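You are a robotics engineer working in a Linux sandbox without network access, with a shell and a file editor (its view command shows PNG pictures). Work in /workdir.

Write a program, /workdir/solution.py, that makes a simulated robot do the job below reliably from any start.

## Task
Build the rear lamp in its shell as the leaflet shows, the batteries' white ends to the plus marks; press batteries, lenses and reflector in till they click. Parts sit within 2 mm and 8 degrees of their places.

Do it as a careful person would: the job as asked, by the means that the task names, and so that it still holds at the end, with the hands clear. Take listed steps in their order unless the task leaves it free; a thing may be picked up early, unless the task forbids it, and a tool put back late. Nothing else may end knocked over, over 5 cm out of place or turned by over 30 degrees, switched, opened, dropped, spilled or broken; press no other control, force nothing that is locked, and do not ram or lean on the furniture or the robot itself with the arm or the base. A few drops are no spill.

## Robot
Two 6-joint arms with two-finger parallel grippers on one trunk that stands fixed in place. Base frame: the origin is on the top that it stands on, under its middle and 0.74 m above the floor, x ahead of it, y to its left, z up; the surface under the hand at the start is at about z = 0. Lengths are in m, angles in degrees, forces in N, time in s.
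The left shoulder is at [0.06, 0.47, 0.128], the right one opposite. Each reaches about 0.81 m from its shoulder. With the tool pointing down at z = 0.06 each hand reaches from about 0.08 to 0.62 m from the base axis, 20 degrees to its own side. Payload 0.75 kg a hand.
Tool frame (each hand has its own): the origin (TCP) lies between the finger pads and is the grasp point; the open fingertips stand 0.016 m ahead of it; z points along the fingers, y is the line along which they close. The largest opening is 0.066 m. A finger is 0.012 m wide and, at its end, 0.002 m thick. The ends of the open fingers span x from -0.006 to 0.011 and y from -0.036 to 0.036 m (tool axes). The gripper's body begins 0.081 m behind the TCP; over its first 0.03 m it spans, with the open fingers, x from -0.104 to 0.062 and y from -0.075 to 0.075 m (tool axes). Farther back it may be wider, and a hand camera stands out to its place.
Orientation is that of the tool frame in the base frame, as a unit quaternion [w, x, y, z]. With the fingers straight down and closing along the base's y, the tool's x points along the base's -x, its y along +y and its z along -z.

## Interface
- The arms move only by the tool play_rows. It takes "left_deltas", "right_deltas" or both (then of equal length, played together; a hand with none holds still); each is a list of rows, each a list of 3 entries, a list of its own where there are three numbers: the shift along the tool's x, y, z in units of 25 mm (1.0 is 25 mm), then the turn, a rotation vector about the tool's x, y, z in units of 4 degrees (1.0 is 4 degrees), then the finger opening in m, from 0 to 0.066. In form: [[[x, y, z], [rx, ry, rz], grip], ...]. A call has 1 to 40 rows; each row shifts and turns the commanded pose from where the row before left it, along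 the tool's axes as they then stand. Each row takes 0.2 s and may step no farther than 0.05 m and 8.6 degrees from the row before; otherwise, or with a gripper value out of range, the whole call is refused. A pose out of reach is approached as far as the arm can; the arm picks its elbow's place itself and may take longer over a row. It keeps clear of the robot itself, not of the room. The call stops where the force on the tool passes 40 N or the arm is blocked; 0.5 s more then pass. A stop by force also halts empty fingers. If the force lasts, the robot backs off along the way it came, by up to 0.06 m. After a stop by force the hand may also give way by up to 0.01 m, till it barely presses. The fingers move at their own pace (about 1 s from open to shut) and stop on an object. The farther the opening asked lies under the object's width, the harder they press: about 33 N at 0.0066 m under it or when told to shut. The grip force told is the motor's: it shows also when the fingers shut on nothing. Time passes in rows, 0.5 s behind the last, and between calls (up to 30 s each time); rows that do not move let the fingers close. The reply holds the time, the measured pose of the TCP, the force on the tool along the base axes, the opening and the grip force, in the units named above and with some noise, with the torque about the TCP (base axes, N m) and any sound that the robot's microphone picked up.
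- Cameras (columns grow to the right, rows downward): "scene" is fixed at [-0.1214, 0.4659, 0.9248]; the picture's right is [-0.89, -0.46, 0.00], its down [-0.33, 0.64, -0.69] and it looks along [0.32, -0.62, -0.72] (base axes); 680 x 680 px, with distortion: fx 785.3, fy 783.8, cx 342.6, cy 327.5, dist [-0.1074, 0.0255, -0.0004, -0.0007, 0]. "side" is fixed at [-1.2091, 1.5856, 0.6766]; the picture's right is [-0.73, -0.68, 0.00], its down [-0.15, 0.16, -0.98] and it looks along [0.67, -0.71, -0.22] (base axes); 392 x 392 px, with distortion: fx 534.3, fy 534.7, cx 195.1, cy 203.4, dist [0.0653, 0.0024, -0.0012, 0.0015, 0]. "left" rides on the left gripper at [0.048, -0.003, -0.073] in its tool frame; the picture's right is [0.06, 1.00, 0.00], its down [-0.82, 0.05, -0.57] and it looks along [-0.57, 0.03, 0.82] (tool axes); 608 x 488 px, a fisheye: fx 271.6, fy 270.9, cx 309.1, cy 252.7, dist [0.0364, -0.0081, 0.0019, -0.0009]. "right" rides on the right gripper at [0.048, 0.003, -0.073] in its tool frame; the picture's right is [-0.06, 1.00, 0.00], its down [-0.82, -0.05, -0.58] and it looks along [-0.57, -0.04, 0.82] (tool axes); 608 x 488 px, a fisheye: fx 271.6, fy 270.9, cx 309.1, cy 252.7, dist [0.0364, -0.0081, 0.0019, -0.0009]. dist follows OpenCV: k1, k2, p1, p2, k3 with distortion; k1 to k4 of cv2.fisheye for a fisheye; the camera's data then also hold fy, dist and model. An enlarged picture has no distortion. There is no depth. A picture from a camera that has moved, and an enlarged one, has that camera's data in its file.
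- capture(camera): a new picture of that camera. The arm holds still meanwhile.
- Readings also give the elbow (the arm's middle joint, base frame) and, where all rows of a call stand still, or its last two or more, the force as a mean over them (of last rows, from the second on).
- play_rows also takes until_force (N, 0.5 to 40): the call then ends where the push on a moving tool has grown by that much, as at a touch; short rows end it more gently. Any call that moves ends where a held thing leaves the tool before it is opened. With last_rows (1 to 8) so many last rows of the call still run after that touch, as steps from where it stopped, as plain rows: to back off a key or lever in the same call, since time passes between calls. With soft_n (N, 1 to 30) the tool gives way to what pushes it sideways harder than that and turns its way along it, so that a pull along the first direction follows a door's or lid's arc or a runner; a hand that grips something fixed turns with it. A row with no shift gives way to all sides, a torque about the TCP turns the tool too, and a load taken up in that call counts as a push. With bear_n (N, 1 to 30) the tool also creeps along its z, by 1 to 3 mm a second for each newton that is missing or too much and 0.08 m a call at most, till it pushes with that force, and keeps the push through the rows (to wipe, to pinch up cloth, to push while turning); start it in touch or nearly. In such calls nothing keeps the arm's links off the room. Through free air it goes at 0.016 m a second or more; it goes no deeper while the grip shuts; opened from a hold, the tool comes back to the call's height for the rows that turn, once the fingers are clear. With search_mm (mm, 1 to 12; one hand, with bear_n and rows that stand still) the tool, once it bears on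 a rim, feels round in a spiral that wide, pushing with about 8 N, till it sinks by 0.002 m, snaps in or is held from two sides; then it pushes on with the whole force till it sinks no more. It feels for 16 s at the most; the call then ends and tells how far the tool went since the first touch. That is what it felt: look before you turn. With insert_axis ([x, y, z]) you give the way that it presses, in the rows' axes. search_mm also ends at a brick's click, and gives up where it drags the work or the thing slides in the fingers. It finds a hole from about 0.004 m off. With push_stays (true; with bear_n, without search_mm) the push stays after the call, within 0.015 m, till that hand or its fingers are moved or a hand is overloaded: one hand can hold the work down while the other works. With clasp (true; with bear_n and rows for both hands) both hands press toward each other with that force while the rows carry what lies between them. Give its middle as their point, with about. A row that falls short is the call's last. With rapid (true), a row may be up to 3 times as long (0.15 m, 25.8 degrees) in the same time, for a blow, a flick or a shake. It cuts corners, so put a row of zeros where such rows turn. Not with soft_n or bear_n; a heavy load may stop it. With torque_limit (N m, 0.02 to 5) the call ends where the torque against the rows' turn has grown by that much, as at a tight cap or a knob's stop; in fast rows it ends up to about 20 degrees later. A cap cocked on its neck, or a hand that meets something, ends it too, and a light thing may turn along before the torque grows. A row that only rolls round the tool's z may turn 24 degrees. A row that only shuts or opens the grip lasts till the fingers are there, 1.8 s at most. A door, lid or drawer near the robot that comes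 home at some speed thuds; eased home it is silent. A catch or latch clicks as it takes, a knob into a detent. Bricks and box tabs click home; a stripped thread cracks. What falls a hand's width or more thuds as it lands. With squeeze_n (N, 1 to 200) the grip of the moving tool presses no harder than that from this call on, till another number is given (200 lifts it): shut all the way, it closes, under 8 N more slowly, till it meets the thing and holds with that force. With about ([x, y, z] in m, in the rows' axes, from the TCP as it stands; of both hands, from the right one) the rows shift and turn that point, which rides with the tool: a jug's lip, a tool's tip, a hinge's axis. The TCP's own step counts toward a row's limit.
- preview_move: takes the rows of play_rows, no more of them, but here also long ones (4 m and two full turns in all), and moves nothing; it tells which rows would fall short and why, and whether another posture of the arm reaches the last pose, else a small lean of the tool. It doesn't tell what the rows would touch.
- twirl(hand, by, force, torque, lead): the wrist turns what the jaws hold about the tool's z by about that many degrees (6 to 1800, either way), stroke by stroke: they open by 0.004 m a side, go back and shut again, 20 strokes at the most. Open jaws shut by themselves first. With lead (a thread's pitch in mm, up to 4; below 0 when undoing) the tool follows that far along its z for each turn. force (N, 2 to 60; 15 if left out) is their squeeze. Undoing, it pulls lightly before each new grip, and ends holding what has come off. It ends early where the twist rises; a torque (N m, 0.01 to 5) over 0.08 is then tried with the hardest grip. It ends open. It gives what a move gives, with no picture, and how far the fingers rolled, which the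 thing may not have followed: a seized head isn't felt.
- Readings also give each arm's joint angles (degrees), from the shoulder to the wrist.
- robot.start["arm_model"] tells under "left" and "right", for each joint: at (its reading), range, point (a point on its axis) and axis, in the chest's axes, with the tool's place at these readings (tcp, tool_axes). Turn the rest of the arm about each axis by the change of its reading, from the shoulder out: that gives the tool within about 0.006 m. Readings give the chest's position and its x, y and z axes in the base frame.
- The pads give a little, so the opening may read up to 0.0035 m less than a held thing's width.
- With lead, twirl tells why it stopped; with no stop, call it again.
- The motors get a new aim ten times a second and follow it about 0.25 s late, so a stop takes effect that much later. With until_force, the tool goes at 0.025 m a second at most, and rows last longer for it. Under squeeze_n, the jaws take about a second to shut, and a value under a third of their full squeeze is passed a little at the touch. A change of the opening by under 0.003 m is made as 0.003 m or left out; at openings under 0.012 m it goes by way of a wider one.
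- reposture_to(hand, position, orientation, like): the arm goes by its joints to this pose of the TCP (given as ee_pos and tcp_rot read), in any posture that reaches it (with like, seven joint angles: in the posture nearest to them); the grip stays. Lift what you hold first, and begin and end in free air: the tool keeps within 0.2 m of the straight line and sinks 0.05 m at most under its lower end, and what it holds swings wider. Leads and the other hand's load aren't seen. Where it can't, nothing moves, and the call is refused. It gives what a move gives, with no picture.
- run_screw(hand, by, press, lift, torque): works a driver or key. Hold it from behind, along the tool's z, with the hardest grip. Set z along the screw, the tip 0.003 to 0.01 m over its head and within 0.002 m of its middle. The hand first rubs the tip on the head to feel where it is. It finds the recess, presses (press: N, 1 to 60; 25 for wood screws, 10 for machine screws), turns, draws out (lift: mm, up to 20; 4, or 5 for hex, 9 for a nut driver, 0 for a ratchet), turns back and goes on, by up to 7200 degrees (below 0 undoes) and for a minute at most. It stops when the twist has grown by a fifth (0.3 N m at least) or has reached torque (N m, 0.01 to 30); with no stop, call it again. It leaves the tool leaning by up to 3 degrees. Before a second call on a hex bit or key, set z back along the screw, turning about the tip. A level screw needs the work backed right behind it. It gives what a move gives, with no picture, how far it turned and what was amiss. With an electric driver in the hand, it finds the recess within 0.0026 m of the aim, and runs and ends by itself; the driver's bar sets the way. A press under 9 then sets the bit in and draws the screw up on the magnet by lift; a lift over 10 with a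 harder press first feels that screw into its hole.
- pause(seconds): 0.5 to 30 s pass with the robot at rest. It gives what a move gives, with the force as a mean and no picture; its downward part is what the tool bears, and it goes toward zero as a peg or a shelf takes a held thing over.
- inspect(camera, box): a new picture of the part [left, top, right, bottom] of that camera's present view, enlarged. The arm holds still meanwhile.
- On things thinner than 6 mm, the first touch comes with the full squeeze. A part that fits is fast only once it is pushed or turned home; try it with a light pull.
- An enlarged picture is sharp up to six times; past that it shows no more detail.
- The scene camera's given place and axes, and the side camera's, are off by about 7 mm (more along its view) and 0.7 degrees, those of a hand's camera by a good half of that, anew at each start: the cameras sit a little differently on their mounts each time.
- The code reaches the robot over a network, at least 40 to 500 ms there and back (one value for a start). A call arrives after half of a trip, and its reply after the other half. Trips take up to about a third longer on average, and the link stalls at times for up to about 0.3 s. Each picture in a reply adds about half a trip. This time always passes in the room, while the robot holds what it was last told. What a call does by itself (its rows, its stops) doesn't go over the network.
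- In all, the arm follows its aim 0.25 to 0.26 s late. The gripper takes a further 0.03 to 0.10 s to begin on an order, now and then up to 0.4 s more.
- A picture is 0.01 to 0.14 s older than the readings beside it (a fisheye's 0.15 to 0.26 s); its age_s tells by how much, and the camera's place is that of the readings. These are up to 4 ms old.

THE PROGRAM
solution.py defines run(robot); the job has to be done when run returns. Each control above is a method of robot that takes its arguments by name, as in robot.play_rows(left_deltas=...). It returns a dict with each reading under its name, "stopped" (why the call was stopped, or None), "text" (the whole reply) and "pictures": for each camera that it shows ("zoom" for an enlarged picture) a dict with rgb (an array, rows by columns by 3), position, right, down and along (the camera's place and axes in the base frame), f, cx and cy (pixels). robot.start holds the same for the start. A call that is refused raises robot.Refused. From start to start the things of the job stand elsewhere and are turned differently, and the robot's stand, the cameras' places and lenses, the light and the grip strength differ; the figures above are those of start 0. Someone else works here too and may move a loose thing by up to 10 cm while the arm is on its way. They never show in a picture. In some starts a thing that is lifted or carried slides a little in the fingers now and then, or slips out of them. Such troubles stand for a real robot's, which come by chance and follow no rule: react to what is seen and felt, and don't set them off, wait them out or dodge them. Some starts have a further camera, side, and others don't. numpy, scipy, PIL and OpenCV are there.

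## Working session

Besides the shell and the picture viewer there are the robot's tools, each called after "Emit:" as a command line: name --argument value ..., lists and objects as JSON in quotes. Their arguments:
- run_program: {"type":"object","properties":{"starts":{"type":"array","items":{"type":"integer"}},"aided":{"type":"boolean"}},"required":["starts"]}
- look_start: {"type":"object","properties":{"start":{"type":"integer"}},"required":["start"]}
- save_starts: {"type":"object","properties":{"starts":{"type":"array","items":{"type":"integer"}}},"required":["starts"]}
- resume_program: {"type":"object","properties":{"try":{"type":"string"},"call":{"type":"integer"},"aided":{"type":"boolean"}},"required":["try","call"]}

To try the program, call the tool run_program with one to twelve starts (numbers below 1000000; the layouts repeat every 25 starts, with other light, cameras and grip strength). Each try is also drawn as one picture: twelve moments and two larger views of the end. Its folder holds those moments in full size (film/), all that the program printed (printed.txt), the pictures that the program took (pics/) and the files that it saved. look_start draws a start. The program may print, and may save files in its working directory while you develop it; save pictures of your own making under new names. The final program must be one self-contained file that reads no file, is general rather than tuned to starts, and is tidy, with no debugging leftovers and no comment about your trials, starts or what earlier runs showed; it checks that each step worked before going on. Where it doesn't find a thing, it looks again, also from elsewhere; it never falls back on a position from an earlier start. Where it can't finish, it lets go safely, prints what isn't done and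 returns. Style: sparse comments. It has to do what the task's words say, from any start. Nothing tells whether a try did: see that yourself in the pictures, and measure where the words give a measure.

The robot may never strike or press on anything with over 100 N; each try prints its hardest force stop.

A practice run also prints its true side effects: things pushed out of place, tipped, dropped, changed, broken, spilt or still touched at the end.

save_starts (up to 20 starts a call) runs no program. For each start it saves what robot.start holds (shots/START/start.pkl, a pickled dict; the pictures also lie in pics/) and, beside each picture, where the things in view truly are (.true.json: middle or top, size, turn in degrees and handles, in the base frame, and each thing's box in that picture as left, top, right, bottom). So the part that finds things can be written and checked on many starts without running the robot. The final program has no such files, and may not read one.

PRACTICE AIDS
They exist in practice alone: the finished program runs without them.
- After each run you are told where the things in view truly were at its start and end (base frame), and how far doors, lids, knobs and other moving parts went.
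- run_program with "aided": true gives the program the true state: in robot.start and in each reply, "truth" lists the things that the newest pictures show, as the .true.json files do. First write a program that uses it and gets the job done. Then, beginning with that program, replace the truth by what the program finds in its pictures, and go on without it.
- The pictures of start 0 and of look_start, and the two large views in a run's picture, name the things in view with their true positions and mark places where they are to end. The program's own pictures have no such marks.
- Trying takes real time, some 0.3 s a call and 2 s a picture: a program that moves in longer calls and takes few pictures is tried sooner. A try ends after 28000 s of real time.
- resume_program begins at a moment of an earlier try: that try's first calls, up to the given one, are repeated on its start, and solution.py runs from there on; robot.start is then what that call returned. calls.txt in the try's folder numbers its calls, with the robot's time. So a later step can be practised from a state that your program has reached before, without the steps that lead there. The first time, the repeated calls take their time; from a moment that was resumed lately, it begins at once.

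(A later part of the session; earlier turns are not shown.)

```bash
cd /workdir && cat src/h_job.py
```

```text
# ---------------------------------------------------------------- the job

class Job:
    def __init__(self, robot):
        self.robot, self.arm = robot, Arm(robot)
        self.steps = leaflet()
        self.body, self.plan = self.arm.body, Planner(self.arm, self.steps)
        self.step = self.part = self.grasp = self.held = self.shell = self.white = None

    @property
    def left(self):
        return [step for step in self.steps if not step.sure]

    # ---- the shell

    def overview(self, point, yaw=None):
        self.arm.opening = 66
        self.plan.gaze(point, 290, -5, yaw)
        return self.arm.look(around(point, 135) * (1, 1, 0) + point[2] * Z)

    def sweep(self, wide):
        """Views of the whole bench; a wide sweep takes in more of it, and from other sides."""
        for point in np.r_[SURVEY + (25, -35), OUTSKIRTS] if wide else SURVEY:
            try:
                yield self.overview(np.r_[point, 2], -120 if wide else None)
            except Unreachable:
                pass

    def find_shell(self):
        for view in chain(self.sweep(False), self.sweep(True)):
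            guess = spot_shell(view)
            if guess is not None:
                T, score = fit(FIXTURE, view, guess, doubt((4, 4, 12, 3, 3, 3)), [self.arm.fingers()], 6000)
                note('  first', score, apart(T, guess))  #D
                if score > 0.4:
                    T = facing(view, T)
                    self.white = mat_white(view, T)
                    self.body.first_seen = pose(T[:3, 3] * (1, 1, 0) + 4 * Z, turn(Z, heading(T[:3, 0])))
                    self.body.learn(self.arm.q, inv(view.camera) @ T)
                    return
        raise Trouble('the shell is not to be found')

    def covers(self):
        """What may hide edges in the shell."""
        parts = [(p.kind.shape, self.shell @ inv(self.plan.shell) @ p.T, 0.3) for p in self.plan.fitted]
        if self.part:
            parts.append((self.part.kind.shape, self.arm.grip @ self.held, 1.0))
        return parts + [self.arm.fingers()]

    def shell_view(self):
        return self.arm.look(carry(self.plan.shell, [(42 * x, 81 * y, 5) for x, y in CORNERS]))

    def see_shell(self, spread=2.5, tilt=0.1):
        """Measures the shell from where the camera is now."""
        plan, view = self.plan, self.shell_view()
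        self.shell, best = plan.shell, 0
        covers, doubts = self.covers(), doubt((spread, spread, spread, tilt, tilt, 0.4 * spread))
        for wide in (1, 3):
            T, score = fit(FIXTURE, view, plan.shell, wide * doubts, covers, 3000)
            if plan.fixed:
                T, score = fit(SHELL, view, T, doubt((0.6, 0.6, 0, 0, 0, 0.4)), covers, 600)
            note('  shell', score, untwist(inv(plan.shell) @ T))  #D
            if score > best:
                self.shell, best = T, score
            if best > 0.55:
                break
        if best < (0.43 if plan.fitted else 0.5):
            raise Trouble('the shell is not to be seen')
        if plan.fixed and best > 0.58 and norm(apart(self.shell, plan.shell)[:3]) > 4:
            plan.strayed = inv(self.body.fixture) @ self.shell
            note('TROUBLE', 'strayed')  #D
        return view

    def calibrate(self):
        """Learns the arm's true geometry from views of the shell."""
        arm, body = self.arm, self.body
        for yaw, pitch in (0, 10), (0, -15), (-60, 20), (-100, 0), (50, 25), (90, -15), (140, 10), (190, 0):
            try:
                self.plan.gaze(body.fixture[:3, 3], 170, pitch, yaw)
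                view = self.see_shell(*((7, 2.8) if len(body.views) < 4 else (3, 1.2)))
                body.learn(arm.q, inv(view.camera) @ self.shell)
            except Trouble:
                continue
        if len(body.views) < 5:
            raise Trouble('the shell is not to be measured')
        self.plan.fixed = [Box(body.fixture, (x - a, y - b, 0), (x + a, y + b, top), 2) for x, y, a, b, top in BLOCKS]

    def find_fingers(self):
        """Measures where the fingers are from the camera, whose place is least sure along its view."""
        arm, body, best = self.arm, self.body, 0
        edges, doubts = finger_edges(arm.width), doubt((4, 4, 4, 0.5, 0.5, 0.5))
        for place in (-110, 0, 90), (0, -140, 110), (0, 140, 110):
            self.plan.go(pose(carry(body.fixture, place), hand_down(0)))
            view = arm.look(around(arm.grip[:3, 3] - 15 * arm.grip[:3, 2], 45))
            guesses = [shifted(arm.grip, view.camera[:3, :3] @ d) for d in product((-3, 3), (-3, 3), (-16, -8, 0, 8, 16))]
            T, _ = max((fit(edges, view, guess, doubts, tries=4000) for guess in guesses), key=lambda found: found[1])
            T, score = fit(edges, view, T, doubts / 2)
            note('fingers', score, untwist(inv(arm.grip) @ T))  #D
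            if score > best:
                body.fingers, best = inv(view.camera) @ T, score
            if best > 0.85:
                break
        if best < 0.6:
            raise Trouble('the fingers are not to be seen')

    # ---- loose parts

    def scan(self, view, kind, thorough):
        """For each spot in a view where such a part may lie: its strength and the ways that it may lie."""
        ground = self.body.fixture[2, 3] - 2
        sheet = Sheet(view, ground + kind.level, self.white)
        for part in self.plan.fitted:
            sheet.blank(carry(part.T, part.kind.corners))
        if not thorough:
            sheet.blank(carry(self.plan.shell, list(product((-30, 30), (-69, 69), (0, RIM)))))
        for strength, place, yaw in spots(sheet, kind, thorough):
            if place[0] < self.plan.back - 20 * kind.long:
                ways = recognise(view, kind, place, yaw, ground, [self.arm.fingers()], thorough)
                yield strength * fitness(sheet, kind, ways[0].middle if kind.long else place), ways

    def survey(self, missing=None):
        """Looks over the bench for the parts that are left, and thoroughly for a missing kind."""
        found = []
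        for view in self.sweep(missing is not None):
            for kind in {step.kind for step in self.steps if not step.placed}:
                for strength, ways in self.scan(view, kind, kind is missing):
                    found.append(Part(kind, ways[0].T, strength * ways[0].merit))
        self.plan.loose = sift(found)
        for p in self.plan.loose: note('  saw', p.kind.name, p.middle, p.merit)  #D

    def close_up(self, part, yaw=None):
        self.arm.opening = 66
        self.plan.gaze(part.middle, 160 if part.kind.long else 135, 0 if yaw is None else 10, yaw)
        return self.arm.look(around(part.middle, max(part.high.max() + 8, 25)))

    def examine(self, guess, thorough):
        """Looks closely for a part, from more sides while it is unclear if and how it lies there."""
        kind, yaw = guess.kind, None
        for _ in range(2 if guess.merit > 0.3 else 1):
            view, yaw = self.close_up(guess, yaw), heading(-self.arm.grip[:3, 0]) + 90
            found = [ways for strength, ways in self.scan(view, kind, thorough)
                     if strength > 0.25 and norm((ways[0].middle - guess.middle)[:2]) < (35 if kind.long else 20)]
            if found:
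                break
        ways, yaw = max(found, key=lambda ways: ways[0].merit, default=[])[:3], yaw - 90
        for way in ways:
            way.merit = -oddness(kind, way.T)
        for more in 60, -60, 130, -130, None:
            for way in ways:
                way.T, score = polish(kind, view, way.T, [self.arm.fingers()])
                way.merit += score - 0.47
            ways = by_merit(ways)
            note('  ways', [(round(float(w.merit), 2), w.T[:3, 2].round(1).tolist()) for w in ways[:3]])  #D
            ways = [way for way in ways if way.merit > max(ways[0].merit, 0) - 0.11]
            if not ways or len(ways) == 1 and ways[0].merit > 0.11 or more is None:
                break
            view = self.close_up(ways[0], yaw + more)
        return Part(kind, ways[0].T) if ways and ways[0].merit > 0 else None

    def find(self, kind):
        plan = self.plan
        for search in range(4):
            if search:
                self.survey(kind if search > 1 else None)
            for guess in by_merit(p for p in plan.loose if p.kind is kind and (p.merit > 0.2 or search > 1)):
                plan.loose.remove(guess)
                part = self.examine(guess, search > 1 or kind is not CUP)
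                if part:
                    plan.loose = [p for p in plan.loose if part.distance(p.middle) > 2] + [part]
                    return part
        raise Lost(f'the {kind.name} is not to be found')

    # ---- handling

    def see_held(self, covers=()):
        """Measures how the part sits in the fingers."""
        kind, grip = self.part.kind, self.arm.grip
        view = self.arm.look(carry(grip @ self.held, kind.middle + 1.3 * (kind.corners - kind.middle)))
        covers, best = [self.arm.fingers(), *covers], (grip @ self.held, 0)
        doubts = {wide: doubt((1.2 * wide, 0.3, 1.2 * wide, 0.7, 2.5 * wide, 0.7), inv(self.held)) for wide in (1, 3, 8)}
        for wide in doubts:
            T, score = fit(kind.shape, view, grip @ self.held, doubts[wide], covers, 1500 * wide)
            note('  held', score, apart(inv(grip) @ T, self.held))  #D
            if score > best[1] + 0.04:
                best = T, score
        T, score = slide(kind, view, best, 1.3 * doubts[1], covers)
        if score < 0.35:
            raise Trouble(f'the {kind.name} is not to be seen in the fingers')
        self.held = inv(grip) @ T

    def descend(self, G, slack):
        """Brings the open fingers down round a part."""
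        arm = self.arm
        arm.follow(arm.line(shifted(G, 11 * Z)), 6)
        arm.settle(shifted(G, 10 * Z), 1.2)
        arm.follow(arm.line(shifted(G, 0.8 * Z)), 3)
        for _ in range(6):
            miss = apart(G, arm.grip)
            note('  at', miss, arm.force)  #D
            if abs(miss[:3] * (1, 1, 1.3)).max() < 1 or arm.force[2] > 8:
                break
            arm.nudge(G)
        if arm.grip[2, 3] - G[2, 3] > slack:
            for tip in carry(arm.grip, finger_corners(arm.width, 0).mean(1)):
                self.plan.fixed.append(Box(pose(tip), (-2, -2, -6), (2, 2, 0), 3))
            raise Trouble('something is in the way of the fingers')

    def take(self, part, move, gap):
        arm, kind, hold, width = self.arm, part.kind, move.hold, move.grasp.width
        arm.opening, arm.clicked = width + 14, False
        self.plan.go(self.plan.above(part.T @ hold, 28))
        if kind.press and self.plan.in_shell(part):
            self.see_shell()
        view = arm.look(carry(part.T, kind.middle + 1.2 * (kind.corners - kind.middle)) + around(0 * Z, 6))
        doubts, covers = lying_doubt(kind, part.T, 2, 2, 2), [arm.fingers()]
        T, score = slide(kind, view, fit(kind.shape, view, part.T, doubts, covers, 3000), doubts, covers)
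        note('  over', score, apart(T, part.T))  #D
        if score < 0.4:
            raise Trouble(f'the {kind.name} has gone')
        part.T, arm.opening = T, width + gap
        self.descend(T @ hold, min(move.grasp.depth, 3) + 0.1)
        arm.open(0)
        note('  width', arm.width, arm.reply['right_finger_force'], apart(T @ hold, arm.grip))  #D
        if not -4 < arm.width - width < 1.5:
            raise Trouble(f'the fingers missed the {kind.name}')
        self.plan.loose = [p for p in self.plan.loose if p is not part]
        self.part, self.grasp, self.held = part, move.grasp, inv(arm.grip) @ T
        self.held = pose(R=swing(self.held[:3, :3] @ hold[:3, 1], Y)) @ self.held
        self.held[1, 3] -= carry(self.held, kind.middle)[1]
        if self.stuck():
            self.step.placed = True
            self.let_go()
            raise Fast(f'the {kind.name} holds fast in the shell')
        arm.follow(arm.line(self.plan.above(arm.grip, 25)), 8)
        self.see_held()

    def lower(self, goal, end, push):
        """Leads the grip down to that height over the goal, pushing no harder than that. Gives the height reached."""
        arm, patience = self.arm, 3 if push < 10 else 0
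        for _ in range(30):
            off, firm = apart(arm.grip, goal)[:3], arm.force[2] > push
            note('    low', off[2], apart(arm.grip, goal)[[0, 1, 3, 4, 5]], arm.force)  #D
            patience -= firm
            if off[2] < end + 0.4 or patience < 0 or arm.clicked:
                break
            spared = np.clip(0.4 * off[:2], -0.25, 0.25)
            arm.nudge(shifted(goal, (*spared, off[2] if firm else max(off[2] - 2.5, end - 1))), 1.0)
        return off[2]

    def push(self, goal, end):
        """Presses a part straight down, harder and harder, till it clicks or the grip is at that height over the goal."""
        arm = self.arm
        self.lower(goal, end, 10)
        for force in range(12, 45, 4):
            if arm.clicked or norm(arm.force) > 33.5 or apart(arm.grip, goal)[2] < end + 0.4:
                break
            arm.bear(force)
            note('    bear', force, apart(arm.grip, goal), arm.force)  #D

    def let_go(self):
        arm, kind = self.arm, self.part.kind
        arm.relax()
        self.part = None
        arm.open(self.grasp.width + kind.gap)
        out = shifted(arm.grip, downhill(arm.grip)) if abs(arm.grip[2, 1]) > 0.55 else arm.grip @ pose(-7 * Z)
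        arm.follow(arm.line(out), 3)
        arm.opening += 8
        arm.follow(arm.line(shifted(out, 16 * Z)), 6)

    def laying(self, T):
        """The grip that lays the held part at T, or as flat there as the hand can lean."""
        kind, middle = self.part.kind, carry(T, self.part.kind.middle)
        upright = rotvec(swing((T @ inv(self.held))[:3, 2], -Z))
        for share in np.linspace(0, 1, 9):
            leaning = pose(middle, turn(upright, share)) @ pose(-middle) @ T
            G = shifted(leaning, Z * (kind.bottom(T) - kind.bottom(leaning))) @ inv(self.held)
            if angle(G[:3, 2], -Z) < 56 and self.plan.clearance(G) > 3 and self.body.reach(G)[1] > 0:
                return G
        raise Unreachable(f'the {kind.name} cannot be laid down')

    def put_down(self, T):
        part, self.step.placed = self.part, False
        self.doubt_inside(4)
        self.plan.go(self.plan.above(self.laying(T), 14))
        with suppress(Trouble):
            self.see_held()
        self.lower(self.laying(T), -1, 7)
        part.T, part.merit = self.arm.grip @ self.held, 2
        self.plan.loose.append(part)
        self.let_go()

    def free_places(self, part):
        fixture, room = self.body.fixture, norm(part.high - part.low) / 2 + 12
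        return [spot for side in ((-70, 0, 0), (0, -130, 0), (30, 130, 0))
                for spot in free_spots(self.overview(carry(fixture, side)), fixture, self.white, min(room, 45))]

    def tip(self, part, roll):
        """Turns a fallen part a quarter toward upright: sets it on its edge, and pushes it over."""
        move = self.plan.best_move(part, part.T, fallen_grasp(roll), 52)
        if np.isinf(move.cost):
            raise Unreachable(f'the {part.kind.name} is out of reach')
        places = self.free_places(part) + [np.r_[part.middle[:2], part.kind.bottom(part.T)]]
        T = self.plan.best_edge(part, move.hold, roll, places)
        self.take(part, move, 7)
        self.put_down(T)

    def restage(self, part, goal, direct, gap):
        """Lays a part down where and how it can be taken for its goal, if that beats the direct way."""
        move, after = self.plan.best_stage(part, goal, self.free_places(part))
        note('  restage', move.cost, after)  #D
        if move.cost + 1.5 < direct and after + 0.5 < direct:
            self.take(part, move, gap)
            self.put_down(move.end)
            return True
        if np.isinf(direct):
            raise Trouble(f'the {part.kind.name} is out of reach')

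    def recover(self):
        """Frees the hand after a step went wrong. What it still holds goes back to where it lay."""
        arm = self.arm
        for last in False, False, True:
            with suppress(Trouble):
                arm.relax()
                if self.part and arm.width > self.grasp.width - 6 and not (last or arm.clicked or self.stuck()):
                    arm.follow(self.plan.rise(arm.q, 50), 4)
                    self.put_down(self.part.T)
                    return
                self.part = None
                arm.open(arm.width + 4)
                arm.follow(self.plan.rise(arm.q, 45), 6)
                return

    # ---- fitting

    def engaged(self, seat):
        """Whether the held part is on its way in, not caught on a rim and turned in the fingers."""
        kind = self.part.kind
        self.see_held([(SHELL, self.shell, 0.2)])
        off = carry(self.arm.grip @ self.held, kind.corners) - carry(self.shell @ seat, kind.corners)
        note('  engaged', np.ptp(off, axis=0), off.mean(0))  #D
        level = np.ptp(off[:, 2]) < 3.4 or off[:, 2].max() < kind.entry - 2.5
        return self.arm.clicked or level and np.ptp(off[:, :2], axis=0).max() < 3.4

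    def tight(self, seat):
        """Whether the shell comes along when the held part is lifted a little. If so, both are set down again."""
        arm, grip = self.arm, self.arm.grip
        arm.relax()
        arm.follow(arm.line(shifted(arm.grip, 4 * Z)), 2)
        doubts = doubt((1, 1, 2.5, 1.5, 2.5, 1))
        T, score = fit(SHELL, self.shell_view(), shifted(self.shell, 1.5 * Z), doubts, self.covers(), 4000)
        note('  tight', score, apart(T @ seat, self.shell @ seat))  #D
        fast = arm.clicked or score > 0.45 and apart(T @ seat, self.shell @ seat)[2] > 1.6
        if fast:
            arm.follow(arm.line(shifted(grip, 0.5 * Z)), 2)
        return fast

    def stuck(self):
        """Whether the held part sits in the shell and stays there under a light pull."""
        part = Part(self.part.kind, self.arm.grip @ self.held)
        T = inv(self.shell) @ part.T
        return bool(part.kind.press) and part.kind.bottom(T) < RIM and self.plan.in_shell(part) and self.tight(T)

    def line_up(self, seat):
        """Brings the held part square over its seat, above all else. Gives the grip that seats it."""
        arm, kind = self.arm, self.part.kind
        for _ in range(4):
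            self.see_shell()
            self.see_held()
            goal = self.shell @ seat @ inv(self.held)
            if np.isinf(self.plan.costs(goal)[1]):
                raise Trouble(f'the {kind.name} has turned in the fingers')
            off = apart(arm.grip, goal)
            if norm(off[:2]) < 2.5 and norm(off[3:]) < 3 and off[2] < kind.hover - 3:
                break
            if norm(off[:2]) > 3.5 or norm(off[3:]) > 4:
                arm.settle(shifted(goal, kind.hover * Z), 2.5, 3)
            self.lower(goal, kind.hover - 6, 7)
        return goal

    def insert(self, seat):
        arm, kind = self.arm, self.part.kind
        self.plan.go(shifted(self.plan.shell @ seat, (kind.hover + 2) * Z) @ inv(self.held))
        for bias in (0, 0), (0, 0), (-0.6, 0), (0, -0.8), (0.6, 0), (0, 0.8):
            goal = shifted(self.line_up(seat), (*bias, 0))
            for again in kind is not LENS, kind is not LENS, False:
                if self.lower(goal, kind.entry + 1, 7) > kind.entry + 2 or norm(apart(arm.grip, goal)[:2]) < 1.1 or not again:
                    break
                arm.follow(arm.line(shifted(goal, (kind.entry + 10) * Z)), 4)
            height = self.lower(goal, max(kind.release, 1), 7)
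            if arm.clicked or height < max(kind.entry - 3.5, kind.release + 0.5) and self.engaged(seat):
                break
            if kind.press and height < kind.entry - 0.5 and self.tight(seat):
                break
            arm.relax()
            arm.follow(arm.line(shifted(goal, kind.hover * Z)), 4)
        else:
            raise Trouble(f'the {kind.name} does not go in')
        goal = shifted(arm.grip, -Z * apart(arm.grip, goal)[2])
        if kind.release < 0:
            self.push(goal, -4)
        else:
            self.lower(goal, kind.release, 7)
        self.let_go()

    def see_fitted(self, kind, seat, yaw=0):
        """The part at or near its seat, or None."""
        self.arm.opening = 66
        self.plan.gaze(carry(self.plan.shell, seat[:3, 3]), 150, 15, yaw)
        view = self.see_shell()
        if not kind.long:
            view = self.arm.look(around(carry(self.shell @ seat, kind.middle), kind.high.max() + 8))
        least, best = 0.45, None
        for wide in (1, 4):
            doubts = lying_doubt(kind, self.shell @ seat, 1.2 * wide, (1 if kind.long else 3) * wide, 2 * wide)
            T, score = fit(kind.shape, view, self.shell @ seat, doubts, self.covers() + [(SHELL, self.shell, 0.2)], 1500 * wide)
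            note('  fitted', score, apart(inv(self.shell) @ T, seat), kind.name)  #D
            if score > least:
                least, best = score + 0.06, Part(kind, self.plan.shell @ inv(self.shell) @ T, score)
        return best

    def seated(self, part, seat, height):
        """Whether a part lies square over its seat, and no higher than that."""
        if part is None:
            return False
        T, kind = inv(self.plan.shell) @ part.T, part.kind
        off = carry(T, kind.middle) - carry(seat, kind.middle)
        askew = angle(T[:3, 2], seat[:3, 2]) if kind.round else norm(apart(T, seat)[3:] * (0.6 if kind is BOARD else 1))
        return norm(off[:2]) < 1.8 and off[2] < height and askew < (4 if kind.long else 9)

    def press(self, part):
        arm, (opening, yaw) = self.arm, part.kind.press
        top = carry(part.T, part.kind.corners)[:, 2].max()
        G = pose((*part.middle[:2], top), self.plan.shell[:3, :3] @ hand_down(yaw))
        arm.opening = opening
        self.plan.go(shifted(G, 14 * Z))
        self.push(G, -10)
        arm.relax()
        arm.follow(arm.line(shifted(arm.grip, 15 * Z)), 5)

    def doubt_inside(self, count):
        """Has the first parts checked again, as long as the lens does not hide them."""
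        if not any(step.placed and step.kind is LENS for step in self.steps):
            for step in self.steps[:count]:
                step.sure = False

    def bring(self, step, part):
        """Takes a part and sets it in its seat, or else lays it down where that can be done."""
        kind, goal = step.kind, self.plan.shell @ step.seat
        move = self.plan.best_move(part, goal, kind.grasps[0], kind.lean)
        note(kind.name, part.middle, 'cost', move.cost, 'tilt', move.hold is not None and angle((part.T @ move.hold)[:3, 2], -Z))  #D
        in_shell = self.plan.in_shell(part)
        gap = kind.gap + 1 if in_shell else 7
        cost = np.inf if in_shell and kind.press else move.cost
        if cost > (5.5 if step.tries > 9 else 7) and self.restage(part, goal, cost, gap):
            step.tries -= 1
            return
        self.take(part, move, gap)
        try:
            self.insert(inv(self.plan.shell) @ move.end)
        finally:
            step.placed, step.sure = True, bool(kind.press and self.arm.clicked)
            self.doubt_inside(4 if in_shell or step is self.steps[5] else kind in (CUP, BUTTON))

    def secure(self, step):
        """Checks the part in its seat and presses it till it clicks. One that sits wrongly is taken out again."""
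        arm, kind, seat = self.arm, step.kind, step.seat
        step.placed, pushes = False, 2
        try:
            for yaw in 0, 70, -70:
                part = self.see_fitted(kind, seat, yaw)
                while kind.press and pushes and not arm.clicked and self.seated(part, seat, 5):
                    self.press(part)
                    part, pushes = self.see_fitted(kind, seat, yaw), pushes - 1
                step.sure = arm.clicked if kind.press else self.seated(part, seat, 2)
                if step.sure or not pushes:
                    break
        finally:
            step.placed = True
        if not step.sure:
            note('TROUBLE', kind.name, 'did not seat')  #D
            step.placed, step.tries = False, step.tries - 1
            try:
                if part:
                    self.bring(step, part)
            except Fast:
                step.sure = not pushes and self.seated(part, seat, 2)
        elif kind is BOARD:
            for later, (_, seat) in zip(self.steps[1:], ON_BOARD):
                later.seat = pose((*carry(inv(self.plan.shell) @ part.T, seat[:3, 3])[:2], later.seat[2, 3]))

    def build(self):
        park_left(self.robot)
        self.find_shell()
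        self.calibrate()
        self.find_fingers()
        self.survey()
        while self.left:
            step = self.step = self.left[0]
            if step.tries < 1:
                raise Trouble(f'the {step.kind.name} cannot be fitted')
            try:
                if step.placed:
                    self.secure(step)
                else:
                    self.bring(step, self.find(step.kind))
            except Lost:
                raise
            except Trouble as trouble:
                note('TROUBLE', trouble)  #D
                print(f'Trying again: {trouble}.')
                step.tries -= 1
                self.recover()

    def withdraw(self):
        self.arm.opening = 66
        self.plan.go(pose(np.r_[MIDDLE - (0, 120), 200], hand_down(0)))


def run(robot):
    job = Job(robot)
    try:
        job.build()
        print('The rear lamp is built.')
    except (Trouble, robot.Refused) as trouble:
        print(f'Stopped: {trouble}. Not fitted: {", ".join(step.kind.name for step in job.left)}.')
        job.recover()
    with suppress(Trouble):
        job.withdraw()
    finish(job)  #D
```

```bash
cd /workdir && cat src/a_geom.py src/b_fit.py
```

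```text
"""Builds the rear lamp with the right arm, guided by its hand camera.

Edge models of the shell and the parts are fitted to enlarged pictures. Views of the shell calibrate the arm; then each
part is found, measured in the fingers, set in, and checked by sight and by its click. Lengths are in mm, angles in degrees.
"""
import re
from contextlib import suppress
from dataclasses import dataclass
from itertools import chain, product

import cv2
import numpy as np
from scipy import ndimage
from scipy.optimize import least_squares
from scipy.spatial import ConvexHull
from scipy.spatial.transform import Rotation

X, Y, Z = np.eye(3)
norm = np.linalg.norm

# For each joint: a middling angle, the lag from friction, the droop, the least step worth making, and N m a degree.
READY = np.array([0.0, -5, 95, 0, 90, 0])
PLAY = np.array([0.12, 0.72, 0.32, 0.14, 0.12, 0.15])
SAG = np.array([0, 0.8, -0.2, -0.4, 0.1, 0])
FINE = np.array([0.04, 0.05, 0.05, 0.08, 0.08, 0.15])
STIFFNESS = np.array([3, 4, 4, 2, 2.6, 1])
STRETCHED, FOLDED = 55.0, 130.0

# The hand's shape, measured from the point between its fingertips.
FINGERTIPS = (3.8, 0, 16)
FINGER_TIP = np.array([(5.15, -0.1, 0), (-5.15, -0.1, 0), (-5.15, 1.5, 0), (5.15, 1.5, 0)])
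FINGER_TAPER = np.array([(0.22, 0.075, -1), (-0.36, 0.095, -1), (-0.36, 0.36, -1), (0.21, 0.42, -1)])
CAMERA = np.array([44.0, 0, -88.5])
BULK = np.array([(x, y * side, z) for side in (-1, 1) for x, y, z in (
    (62, 21, -97), (50, 21, -85), (70, 21, -125), (15, 75, -97), (-15, 75, -97),
    (-60, 21, -120), (-108, 21, -127), (-129, 21, -166), (0, 40, -215))], float)
OUTLINE = np.r_[BULK, [(x, y * side, z) for side in (-1, 1) for x, y, z in (
    (0, 28, 0), (0, 46, -40), (0, 48, -97), (-35, 0, -97), (0, 40, -150))]]

# The height to travel at, and the places on the bench to look at.
TRAVEL = 60.0
MIDDLE = np.array([290.0, -210])
SURVEY = MIDDLE + [(0, 0), (0, 190), (-150, 150), (-150, -30), (-40, -190), (140, -200), (140, 0), (130, 190)]
OUTSKIRTS = MIDDLE + [(40, -320), (-190, 60), (-70, 310), (90, 300)]

CORNERS = ((1, 1), (-1, 1), (-1, -1), (1, -1))
PITCHES = np.arange(-180, 180, 5)


# ---------------------------------------------------------------- poses

def unit(v):
    return v / (norm(v, axis=-1, keepdims=True) + 1e-12)


def ramp(value, low, high):
    return np.clip((value - low) / (high - low), 0, 1)


def turn(axis, degrees):
    return Rotation.from_rotvec(np.radians(degrees) * np.asarray(axis, float)).as_matrix()


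def rotvec(R):
    return np.degrees(Rotation.from_matrix(R).as_rotvec())


def rigid(R):
    return Rotation.from_matrix(R).as_matrix()


def pose(p=(0, 0, 0), R=np.eye(3)):
    T = np.eye(4)
    T[:3, :3], T[:3, 3] = R, p
    return T


def inv(T):
    return pose(-T[:3, :3].T @ T[:3, 3], T[:3, :3].T)


def carry(T, points):
    points = np.asarray(points, float)
    if T.ndim > 2:
        return points @ T[..., :3, :3].swapaxes(-1, -2) + T[..., None, :3, 3]
    return points @ T[:3, :3].T + T[:3, 3]


def twist(d):
    return pose(d[:3], turn(d[3:], 1))


def untwist(T):
    return np.r_[T[:3, 3], rotvec(T[:3, :3])]


def apart(A, B):
    """The shift and the turn, in the outer frame's axes, that take B to A."""
    return np.concatenate([A[..., :3, 3] - B[..., :3, 3], rotvec(A[..., :3, :3] @ B[..., :3, :3].swapaxes(-1, -2))], -1)


def shifted(T, d):
    return pose(d) @ T


def camera_pose(picture):
    return pose(1000 * np.array(picture['position']), rigid(np.array([picture[k] for k in ('right', 'down', 'along')]).T))


def around(point, radius):
    return point + radius * np.array([(x, y, z) for x, y in CORNERS for z in (-0.5, 0.5)])


def hand_down(yaw, pitch=0.0):
    """Fingers down; a positive pitch lowers the hand camera, a negative one the bracket opposite."""
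    return turn(Z, yaw) @ np.diag([-1.0, 1, -1]) @ turn(Y, -pitch)


def heading(v):
    return np.degrees(np.arctan2(v[1], v[0]))


def angle(a, b):
    return np.degrees(np.arccos(np.clip(unit(a) @ unit(b), -1, 1)))


def swing(a, b):
    """The least rotation that takes direction a to direction b."""
    return turn(unit(np.cross(a, b)), angle(a, b))


def wrap(degrees):
    return (degrees + 180) % 360 - 180


# ---------------------------------------------------------------- edge models and their fit to a picture

class Shape:
    """Edges to look for in a picture, and convex solids that hide edges."""

    def __init__(self, step):
        self.step, self.parts, self.rods, self.domes, self.solids = step, [], [], [], []

    def line(self, a, b, weight=1.0):
        a, b = np.array(a, float), np.array(b, float)
        n = max(1, round(norm(b - a) / self.step))
        self.parts.append(np.c_[a + np.outer((np.arange(n) + 0.5) / n, b - a), np.tile(unit(b - a), (n, 1)), [weight] * n])

    def loop(self, corners, weight=1.0):
        for a, b in zip(corners, np.roll(corners, -1, 0)):
            self.line(a, b, weight)

    def rect(self, x0, x1, y0, y1, z, weight=1.0):
        self.loop([(x0, y0, z), (x1, y0, z), (x1, y1, z), (x0, y1, z)], weight)

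    def circle(self, centre, r, weight=1.0, start=0, span=360):
        n = max(round(span / 30), round(np.radians(span) * r / self.step))
        t = np.radians(start + span * (np.arange(n) + 0.5) / n)
        out = np.c_[np.cos(t), np.sin(t), 0 * t]
        self.parts.append(np.c_[centre + r * out, np.cross(Z, out), [weight] * n])

    def hull(self, corners):
        planes = np.unique(ConvexHull(corners).equations.round(6), axis=0)
        self.solids.append(planes)

    def block(self, x0, x1, y0, y1, z0, z1):
        (x0, x1), (y0, y1) = sorted((x0, x1)), sorted((y0, y1))
        self.solids.append(np.c_[np.r_[np.eye(3), -np.eye(3)], [-x1, -y1, -z1, x0, y0, z0]])

    def box(self, x0, x1, y0, y1, z0, z1, top=1.0, sides=1.0, foot=1.0):
        self.block(x0, x1, y0, y1, z0, z1)
        self.rect(x0, x1, y0, y1, z1, top)
        self.rect(x0, x1, y0, y1, z0, foot)
        for x in (x0, x1):
            for y in (y0, y1):
                self.line((x, y, z0), (x, y, z1), sides)

    def cylinder(self, x, y, r, z0, z1, weight=1.0):
        self.rods.append((np.array([x, y, z0]), np.array([x, y, z1]), r, weight))
        t = np.radians(np.arange(0, 360, 18))
        k = r * np.cos(np.radians(9))
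        side = np.c_[np.cos(t), np.sin(t), 0 * t, -k - x * np.cos(t) - y * np.sin(t)]
        self.solids.append(np.r_[side, [(0, 0, 1, -z1), (0, 0, -1, z0)]])

    def edges(self, eye):
        """Rows of point, tangent and weight, with the outlines of round bodies as seen from eye."""
        rims = Shape(self.step)
        for a, b, r, weight in self.rods:
            side = np.cross(unit(b - a), eye - a)
            sine = r / max(norm(side), r)
            for k in (-1, 1):
                out = r * (k * np.sqrt(1 - sine ** 2) * unit(side) + sine * np.cross(unit(side), unit(b - a)))
                rims.line(a + out, b + out, weight)
        for centre, r in self.domes:
            R = swing(Z, eye - centre)
            rims.circle((0, 0, 0), r)
            rows = rims.parts[-1]
            rows[:, :3], rows[:, 3:6] = centre + rows[:, :3] @ R.T, rows[:, 3:6] @ R.T
            rows[:, 6] = rows[:, 2] > centre[2]
        rows = np.concatenate(self.parts + rims.parts)
        return rows[rows[:, 6] != 0]

    def hides(self, points, eye, grow=-0.04):
        hidden = np.zeros(len(points), bool)
        for planes in self.solids:
            here = points @ planes[:, :3].T + planes[:, 3] - grow
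            rate = (planes[:, :3] @ eye + planes[:, 3] - grow) - here
            cross = -here / np.where(abs(rate) < 1e-9, 1e-9, rate)
            enter = np.where(rate < 0, cross, 0).max(1)
            leave = np.where(rate >= 0, cross, 1).min(1)
            hidden |= np.maximum(enter, 0) < np.minimum(leave, 1)
        return hidden


class View:
    """An enlarged picture. camera is the pose that it was taken from, as well as that is known."""

    def __init__(self, picture, camera=None):
        self.rgb, self.f = picture['rgb'], float(picture['f'])
        self.centre = np.array([picture['cx'], picture['cy']], float)
        self.camera = camera
        if self.f > 1000:
            size = round(len(self.rgb) * 850 / self.f)
            scale = size / len(self.rgb)
            self.rgb = cv2.resize(self.rgb, (size, size), interpolation=cv2.INTER_AREA)
            self.f, self.centre = self.f * scale, (self.centre + 0.5) * scale - 0.5
        level = np.log(self.rgb.astype(np.float32) + 25)
        level = cv2.GaussianBlur(level, (0, 0), 1.0)
        self.slopes = [cv2.Sobel(level, cv2.CV_32F, *d, scale=1 / 8) for d in ((1, 0), (0, 1))]

    def pixels(self, points):
        return self.centre + self.f * points[..., :2] / np.maximum(points[..., 2:], 1e-3)

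    def inside(self, uv, margin=3):
        return np.all((uv > margin) & (uv < np.array(self.rgb.shape[1::-1]) - 1 - margin), axis=-1)

    def across(self, uv, normal, reach):
        """Edge strength along each normal, from -reach to reach pixels."""
        steps = np.arange(-reach, reach + 1)
        along = normal[:, ::-1] * [1, -1]
        gx = gy = 0
        for side in (-1.5, 0, 1.5):
            at = ((uv + side * along)[:, None] + steps[:, None] * normal[:, None]).astype(np.float32)
            gx, gy = (total + cv2.remap(s, at[..., 0], at[..., 1], cv2.INTER_LINEAR) / 3
                      for total, s in zip((gx, gy), self.slopes))
        nx, ny = normal.T[..., None, None]
        return norm(gx * nx + gy * ny, axis=2), norm(gx * ny - gy * nx, axis=2)


def visible_edges(shape, T, view, covers):
    """The edges of a shape at T (camera frame) that are in the picture, and how each moves across with T."""
    eye = inv(T)[:3, 3]
    rows = shape.edges(eye)
    points = carry(T, rows[:, :3])
    keep = (points[:, 2] > 5) & view.inside(view.pixels(points))
    rows, points = rows[keep], points[keep]
    keep = ~shape.hides(rows[:, :3], eye)
    for cover, where, grow in covers:
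        back = inv(where)
        keep &= ~cover.hides(carry(back, points), back[:3, 3], grow)
    rows, points = rows[keep], points[keep]
    uv = view.pixels(points)
    tangent = view.pixels(points + 0.1 * rows[:, 3:6] @ T[:3, :3].T) - uv
    normal = unit(tangent)[:, ::-1] * [1, -1]
    weight = rows[:, 6] * np.minimum(1, norm(tangent, axis=1) * points[:, 2] / (0.1 * view.f))
    pull = np.c_[normal * view.f, -(normal * (uv - view.centre)).sum(1)] / points[:, 2:] @ T[:3, :3]
    return uv, normal, weight, np.c_[pull, np.radians(np.cross(rows[:, :3], pull))]


def edge_peaks(view, uv, normal, reach):
    """The place and the merit of the edges that cross each normal."""
    g, askew = view.across(uv, normal, reach + 1)
    before, mid, after = g[:, :-2], g[:, 1:-1], g[:, 2:]
    clean = np.maximum(mid - 0.7 * askew[:, 1:-1] - 0.004, 0)
    merit = np.where((mid > before) & (mid >= after), clean / (clean + 0.025), 0)
    place = np.arange(-reach, reach + 1) + np.clip(0.5 * (before - after) / np.minimum(before - 2 * mid + after, -1e-9), -1, 1)
    best = np.argsort(-merit, axis=1)[:, :max(3, reach // 3)]
    return np.take_along_axis(place, best, 1), np.take_along_axis(merit, best, 1)


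def anneal(place, merit, weight, J, d, centre, widths):
    """Draws the pose steps d (one a row, in units of doubt) onto the edge peaks; centre is the guess."""
    for width in widths:
        gap = place - (d @ J.T)[..., None]
        like = merit * np.exp(-0.5 * (gap / width) ** 2)
        share = like / (like.sum(2, keepdims=True) + 0.15)
        w = share.sum(2) * weight / width ** 2
        H = (w[:, None] * J.T) @ J + 4 * np.eye(6)
        push = ((share * gap).sum(2) * weight / width ** 2) @ J + 4 * (centre - d)
        d = d + np.linalg.solve(H, push[..., None])[..., 0]
    gap = place - (d @ J.T)[..., None]
    return d, (merit * np.exp(-0.5 * (gap / widths[-1]) ** 2)).max(2) @ weight


def doubt(spread, frame=np.eye(4)):
    """How far off a guess may be (mm, degrees) along and about the axes of a frame, given in the shape's own."""
    R, p = frame[:3, :3], frame[:3, 3]
    return np.block([[R, np.radians(np.cross(p, R.T).T)], [0 * R, R]]) * spread


def fit(shape, view, guess, doubts, covers=(), tries=1500):
    """The pose of a shape near the guess, and the share of its edges that the picture bears out."""
    T, rng, gone = inv(view.camera) @ guess, np.random.default_rng(0), np.zeros(6)
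    covers = [(cover, inv(view.camera) @ where, grow) for cover, where, grow in covers]
    for stage in range(3):
        uv, normal, weight, J = visible_edges(shape, T, view, covers)
        if len(uv) < 12:
            return guess, 0.0
        J = J @ doubts
        if stage == 0:
            reach = int(np.clip(2.5 * np.percentile(norm(J, axis=1), 75), 6, 70))
            place, merit = edge_peaks(view, uv, normal, reach)
            blur = max(1.5, reach / 14)
            table = (merit[..., None] * np.exp(-0.5 * ((np.arange(-reach - 1, reach + 2) - place[..., None]) / blur) ** 2)).max(1)
            table[:, [0, -1]] = 0
            d = rng.normal(size=(tries, 6)) * rng.uniform(0.2, 1.2, (tries, 1))
            for spread in (0.3, 0.12, 0):
                at = np.clip(np.rint(d @ J.T).astype(int) + reach + 1, 0, 2 * reach + 2)
                d = d[np.argsort(-(table[np.arange(len(J)), at] @ weight))[:30]]
                if spread:
                    d = np.r_[d, np.repeat(d, tries // 60, 0) + rng.normal(size=(30 * (tries // 60), 6)) * spread]
            d, widths = d[::3], np.geomspace(1.3 * blur, 1.2, 7)
        else:
            place, merit = edge_peaks(view, uv, normal, 6)
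            d, widths = np.zeros((1, 6)), (1.6, 1.2, 1.0, 0.9, 0.9)
        d, score = anneal(place, merit, weight, J, d, -gone, widths)
        best = np.argmax(score - ((d + gone) ** 2).sum(1))
        T, gone = T @ twist(doubts @ d[best]), gone + d[best]
    return view.camera @ T, score[best] / weight.sum()
```

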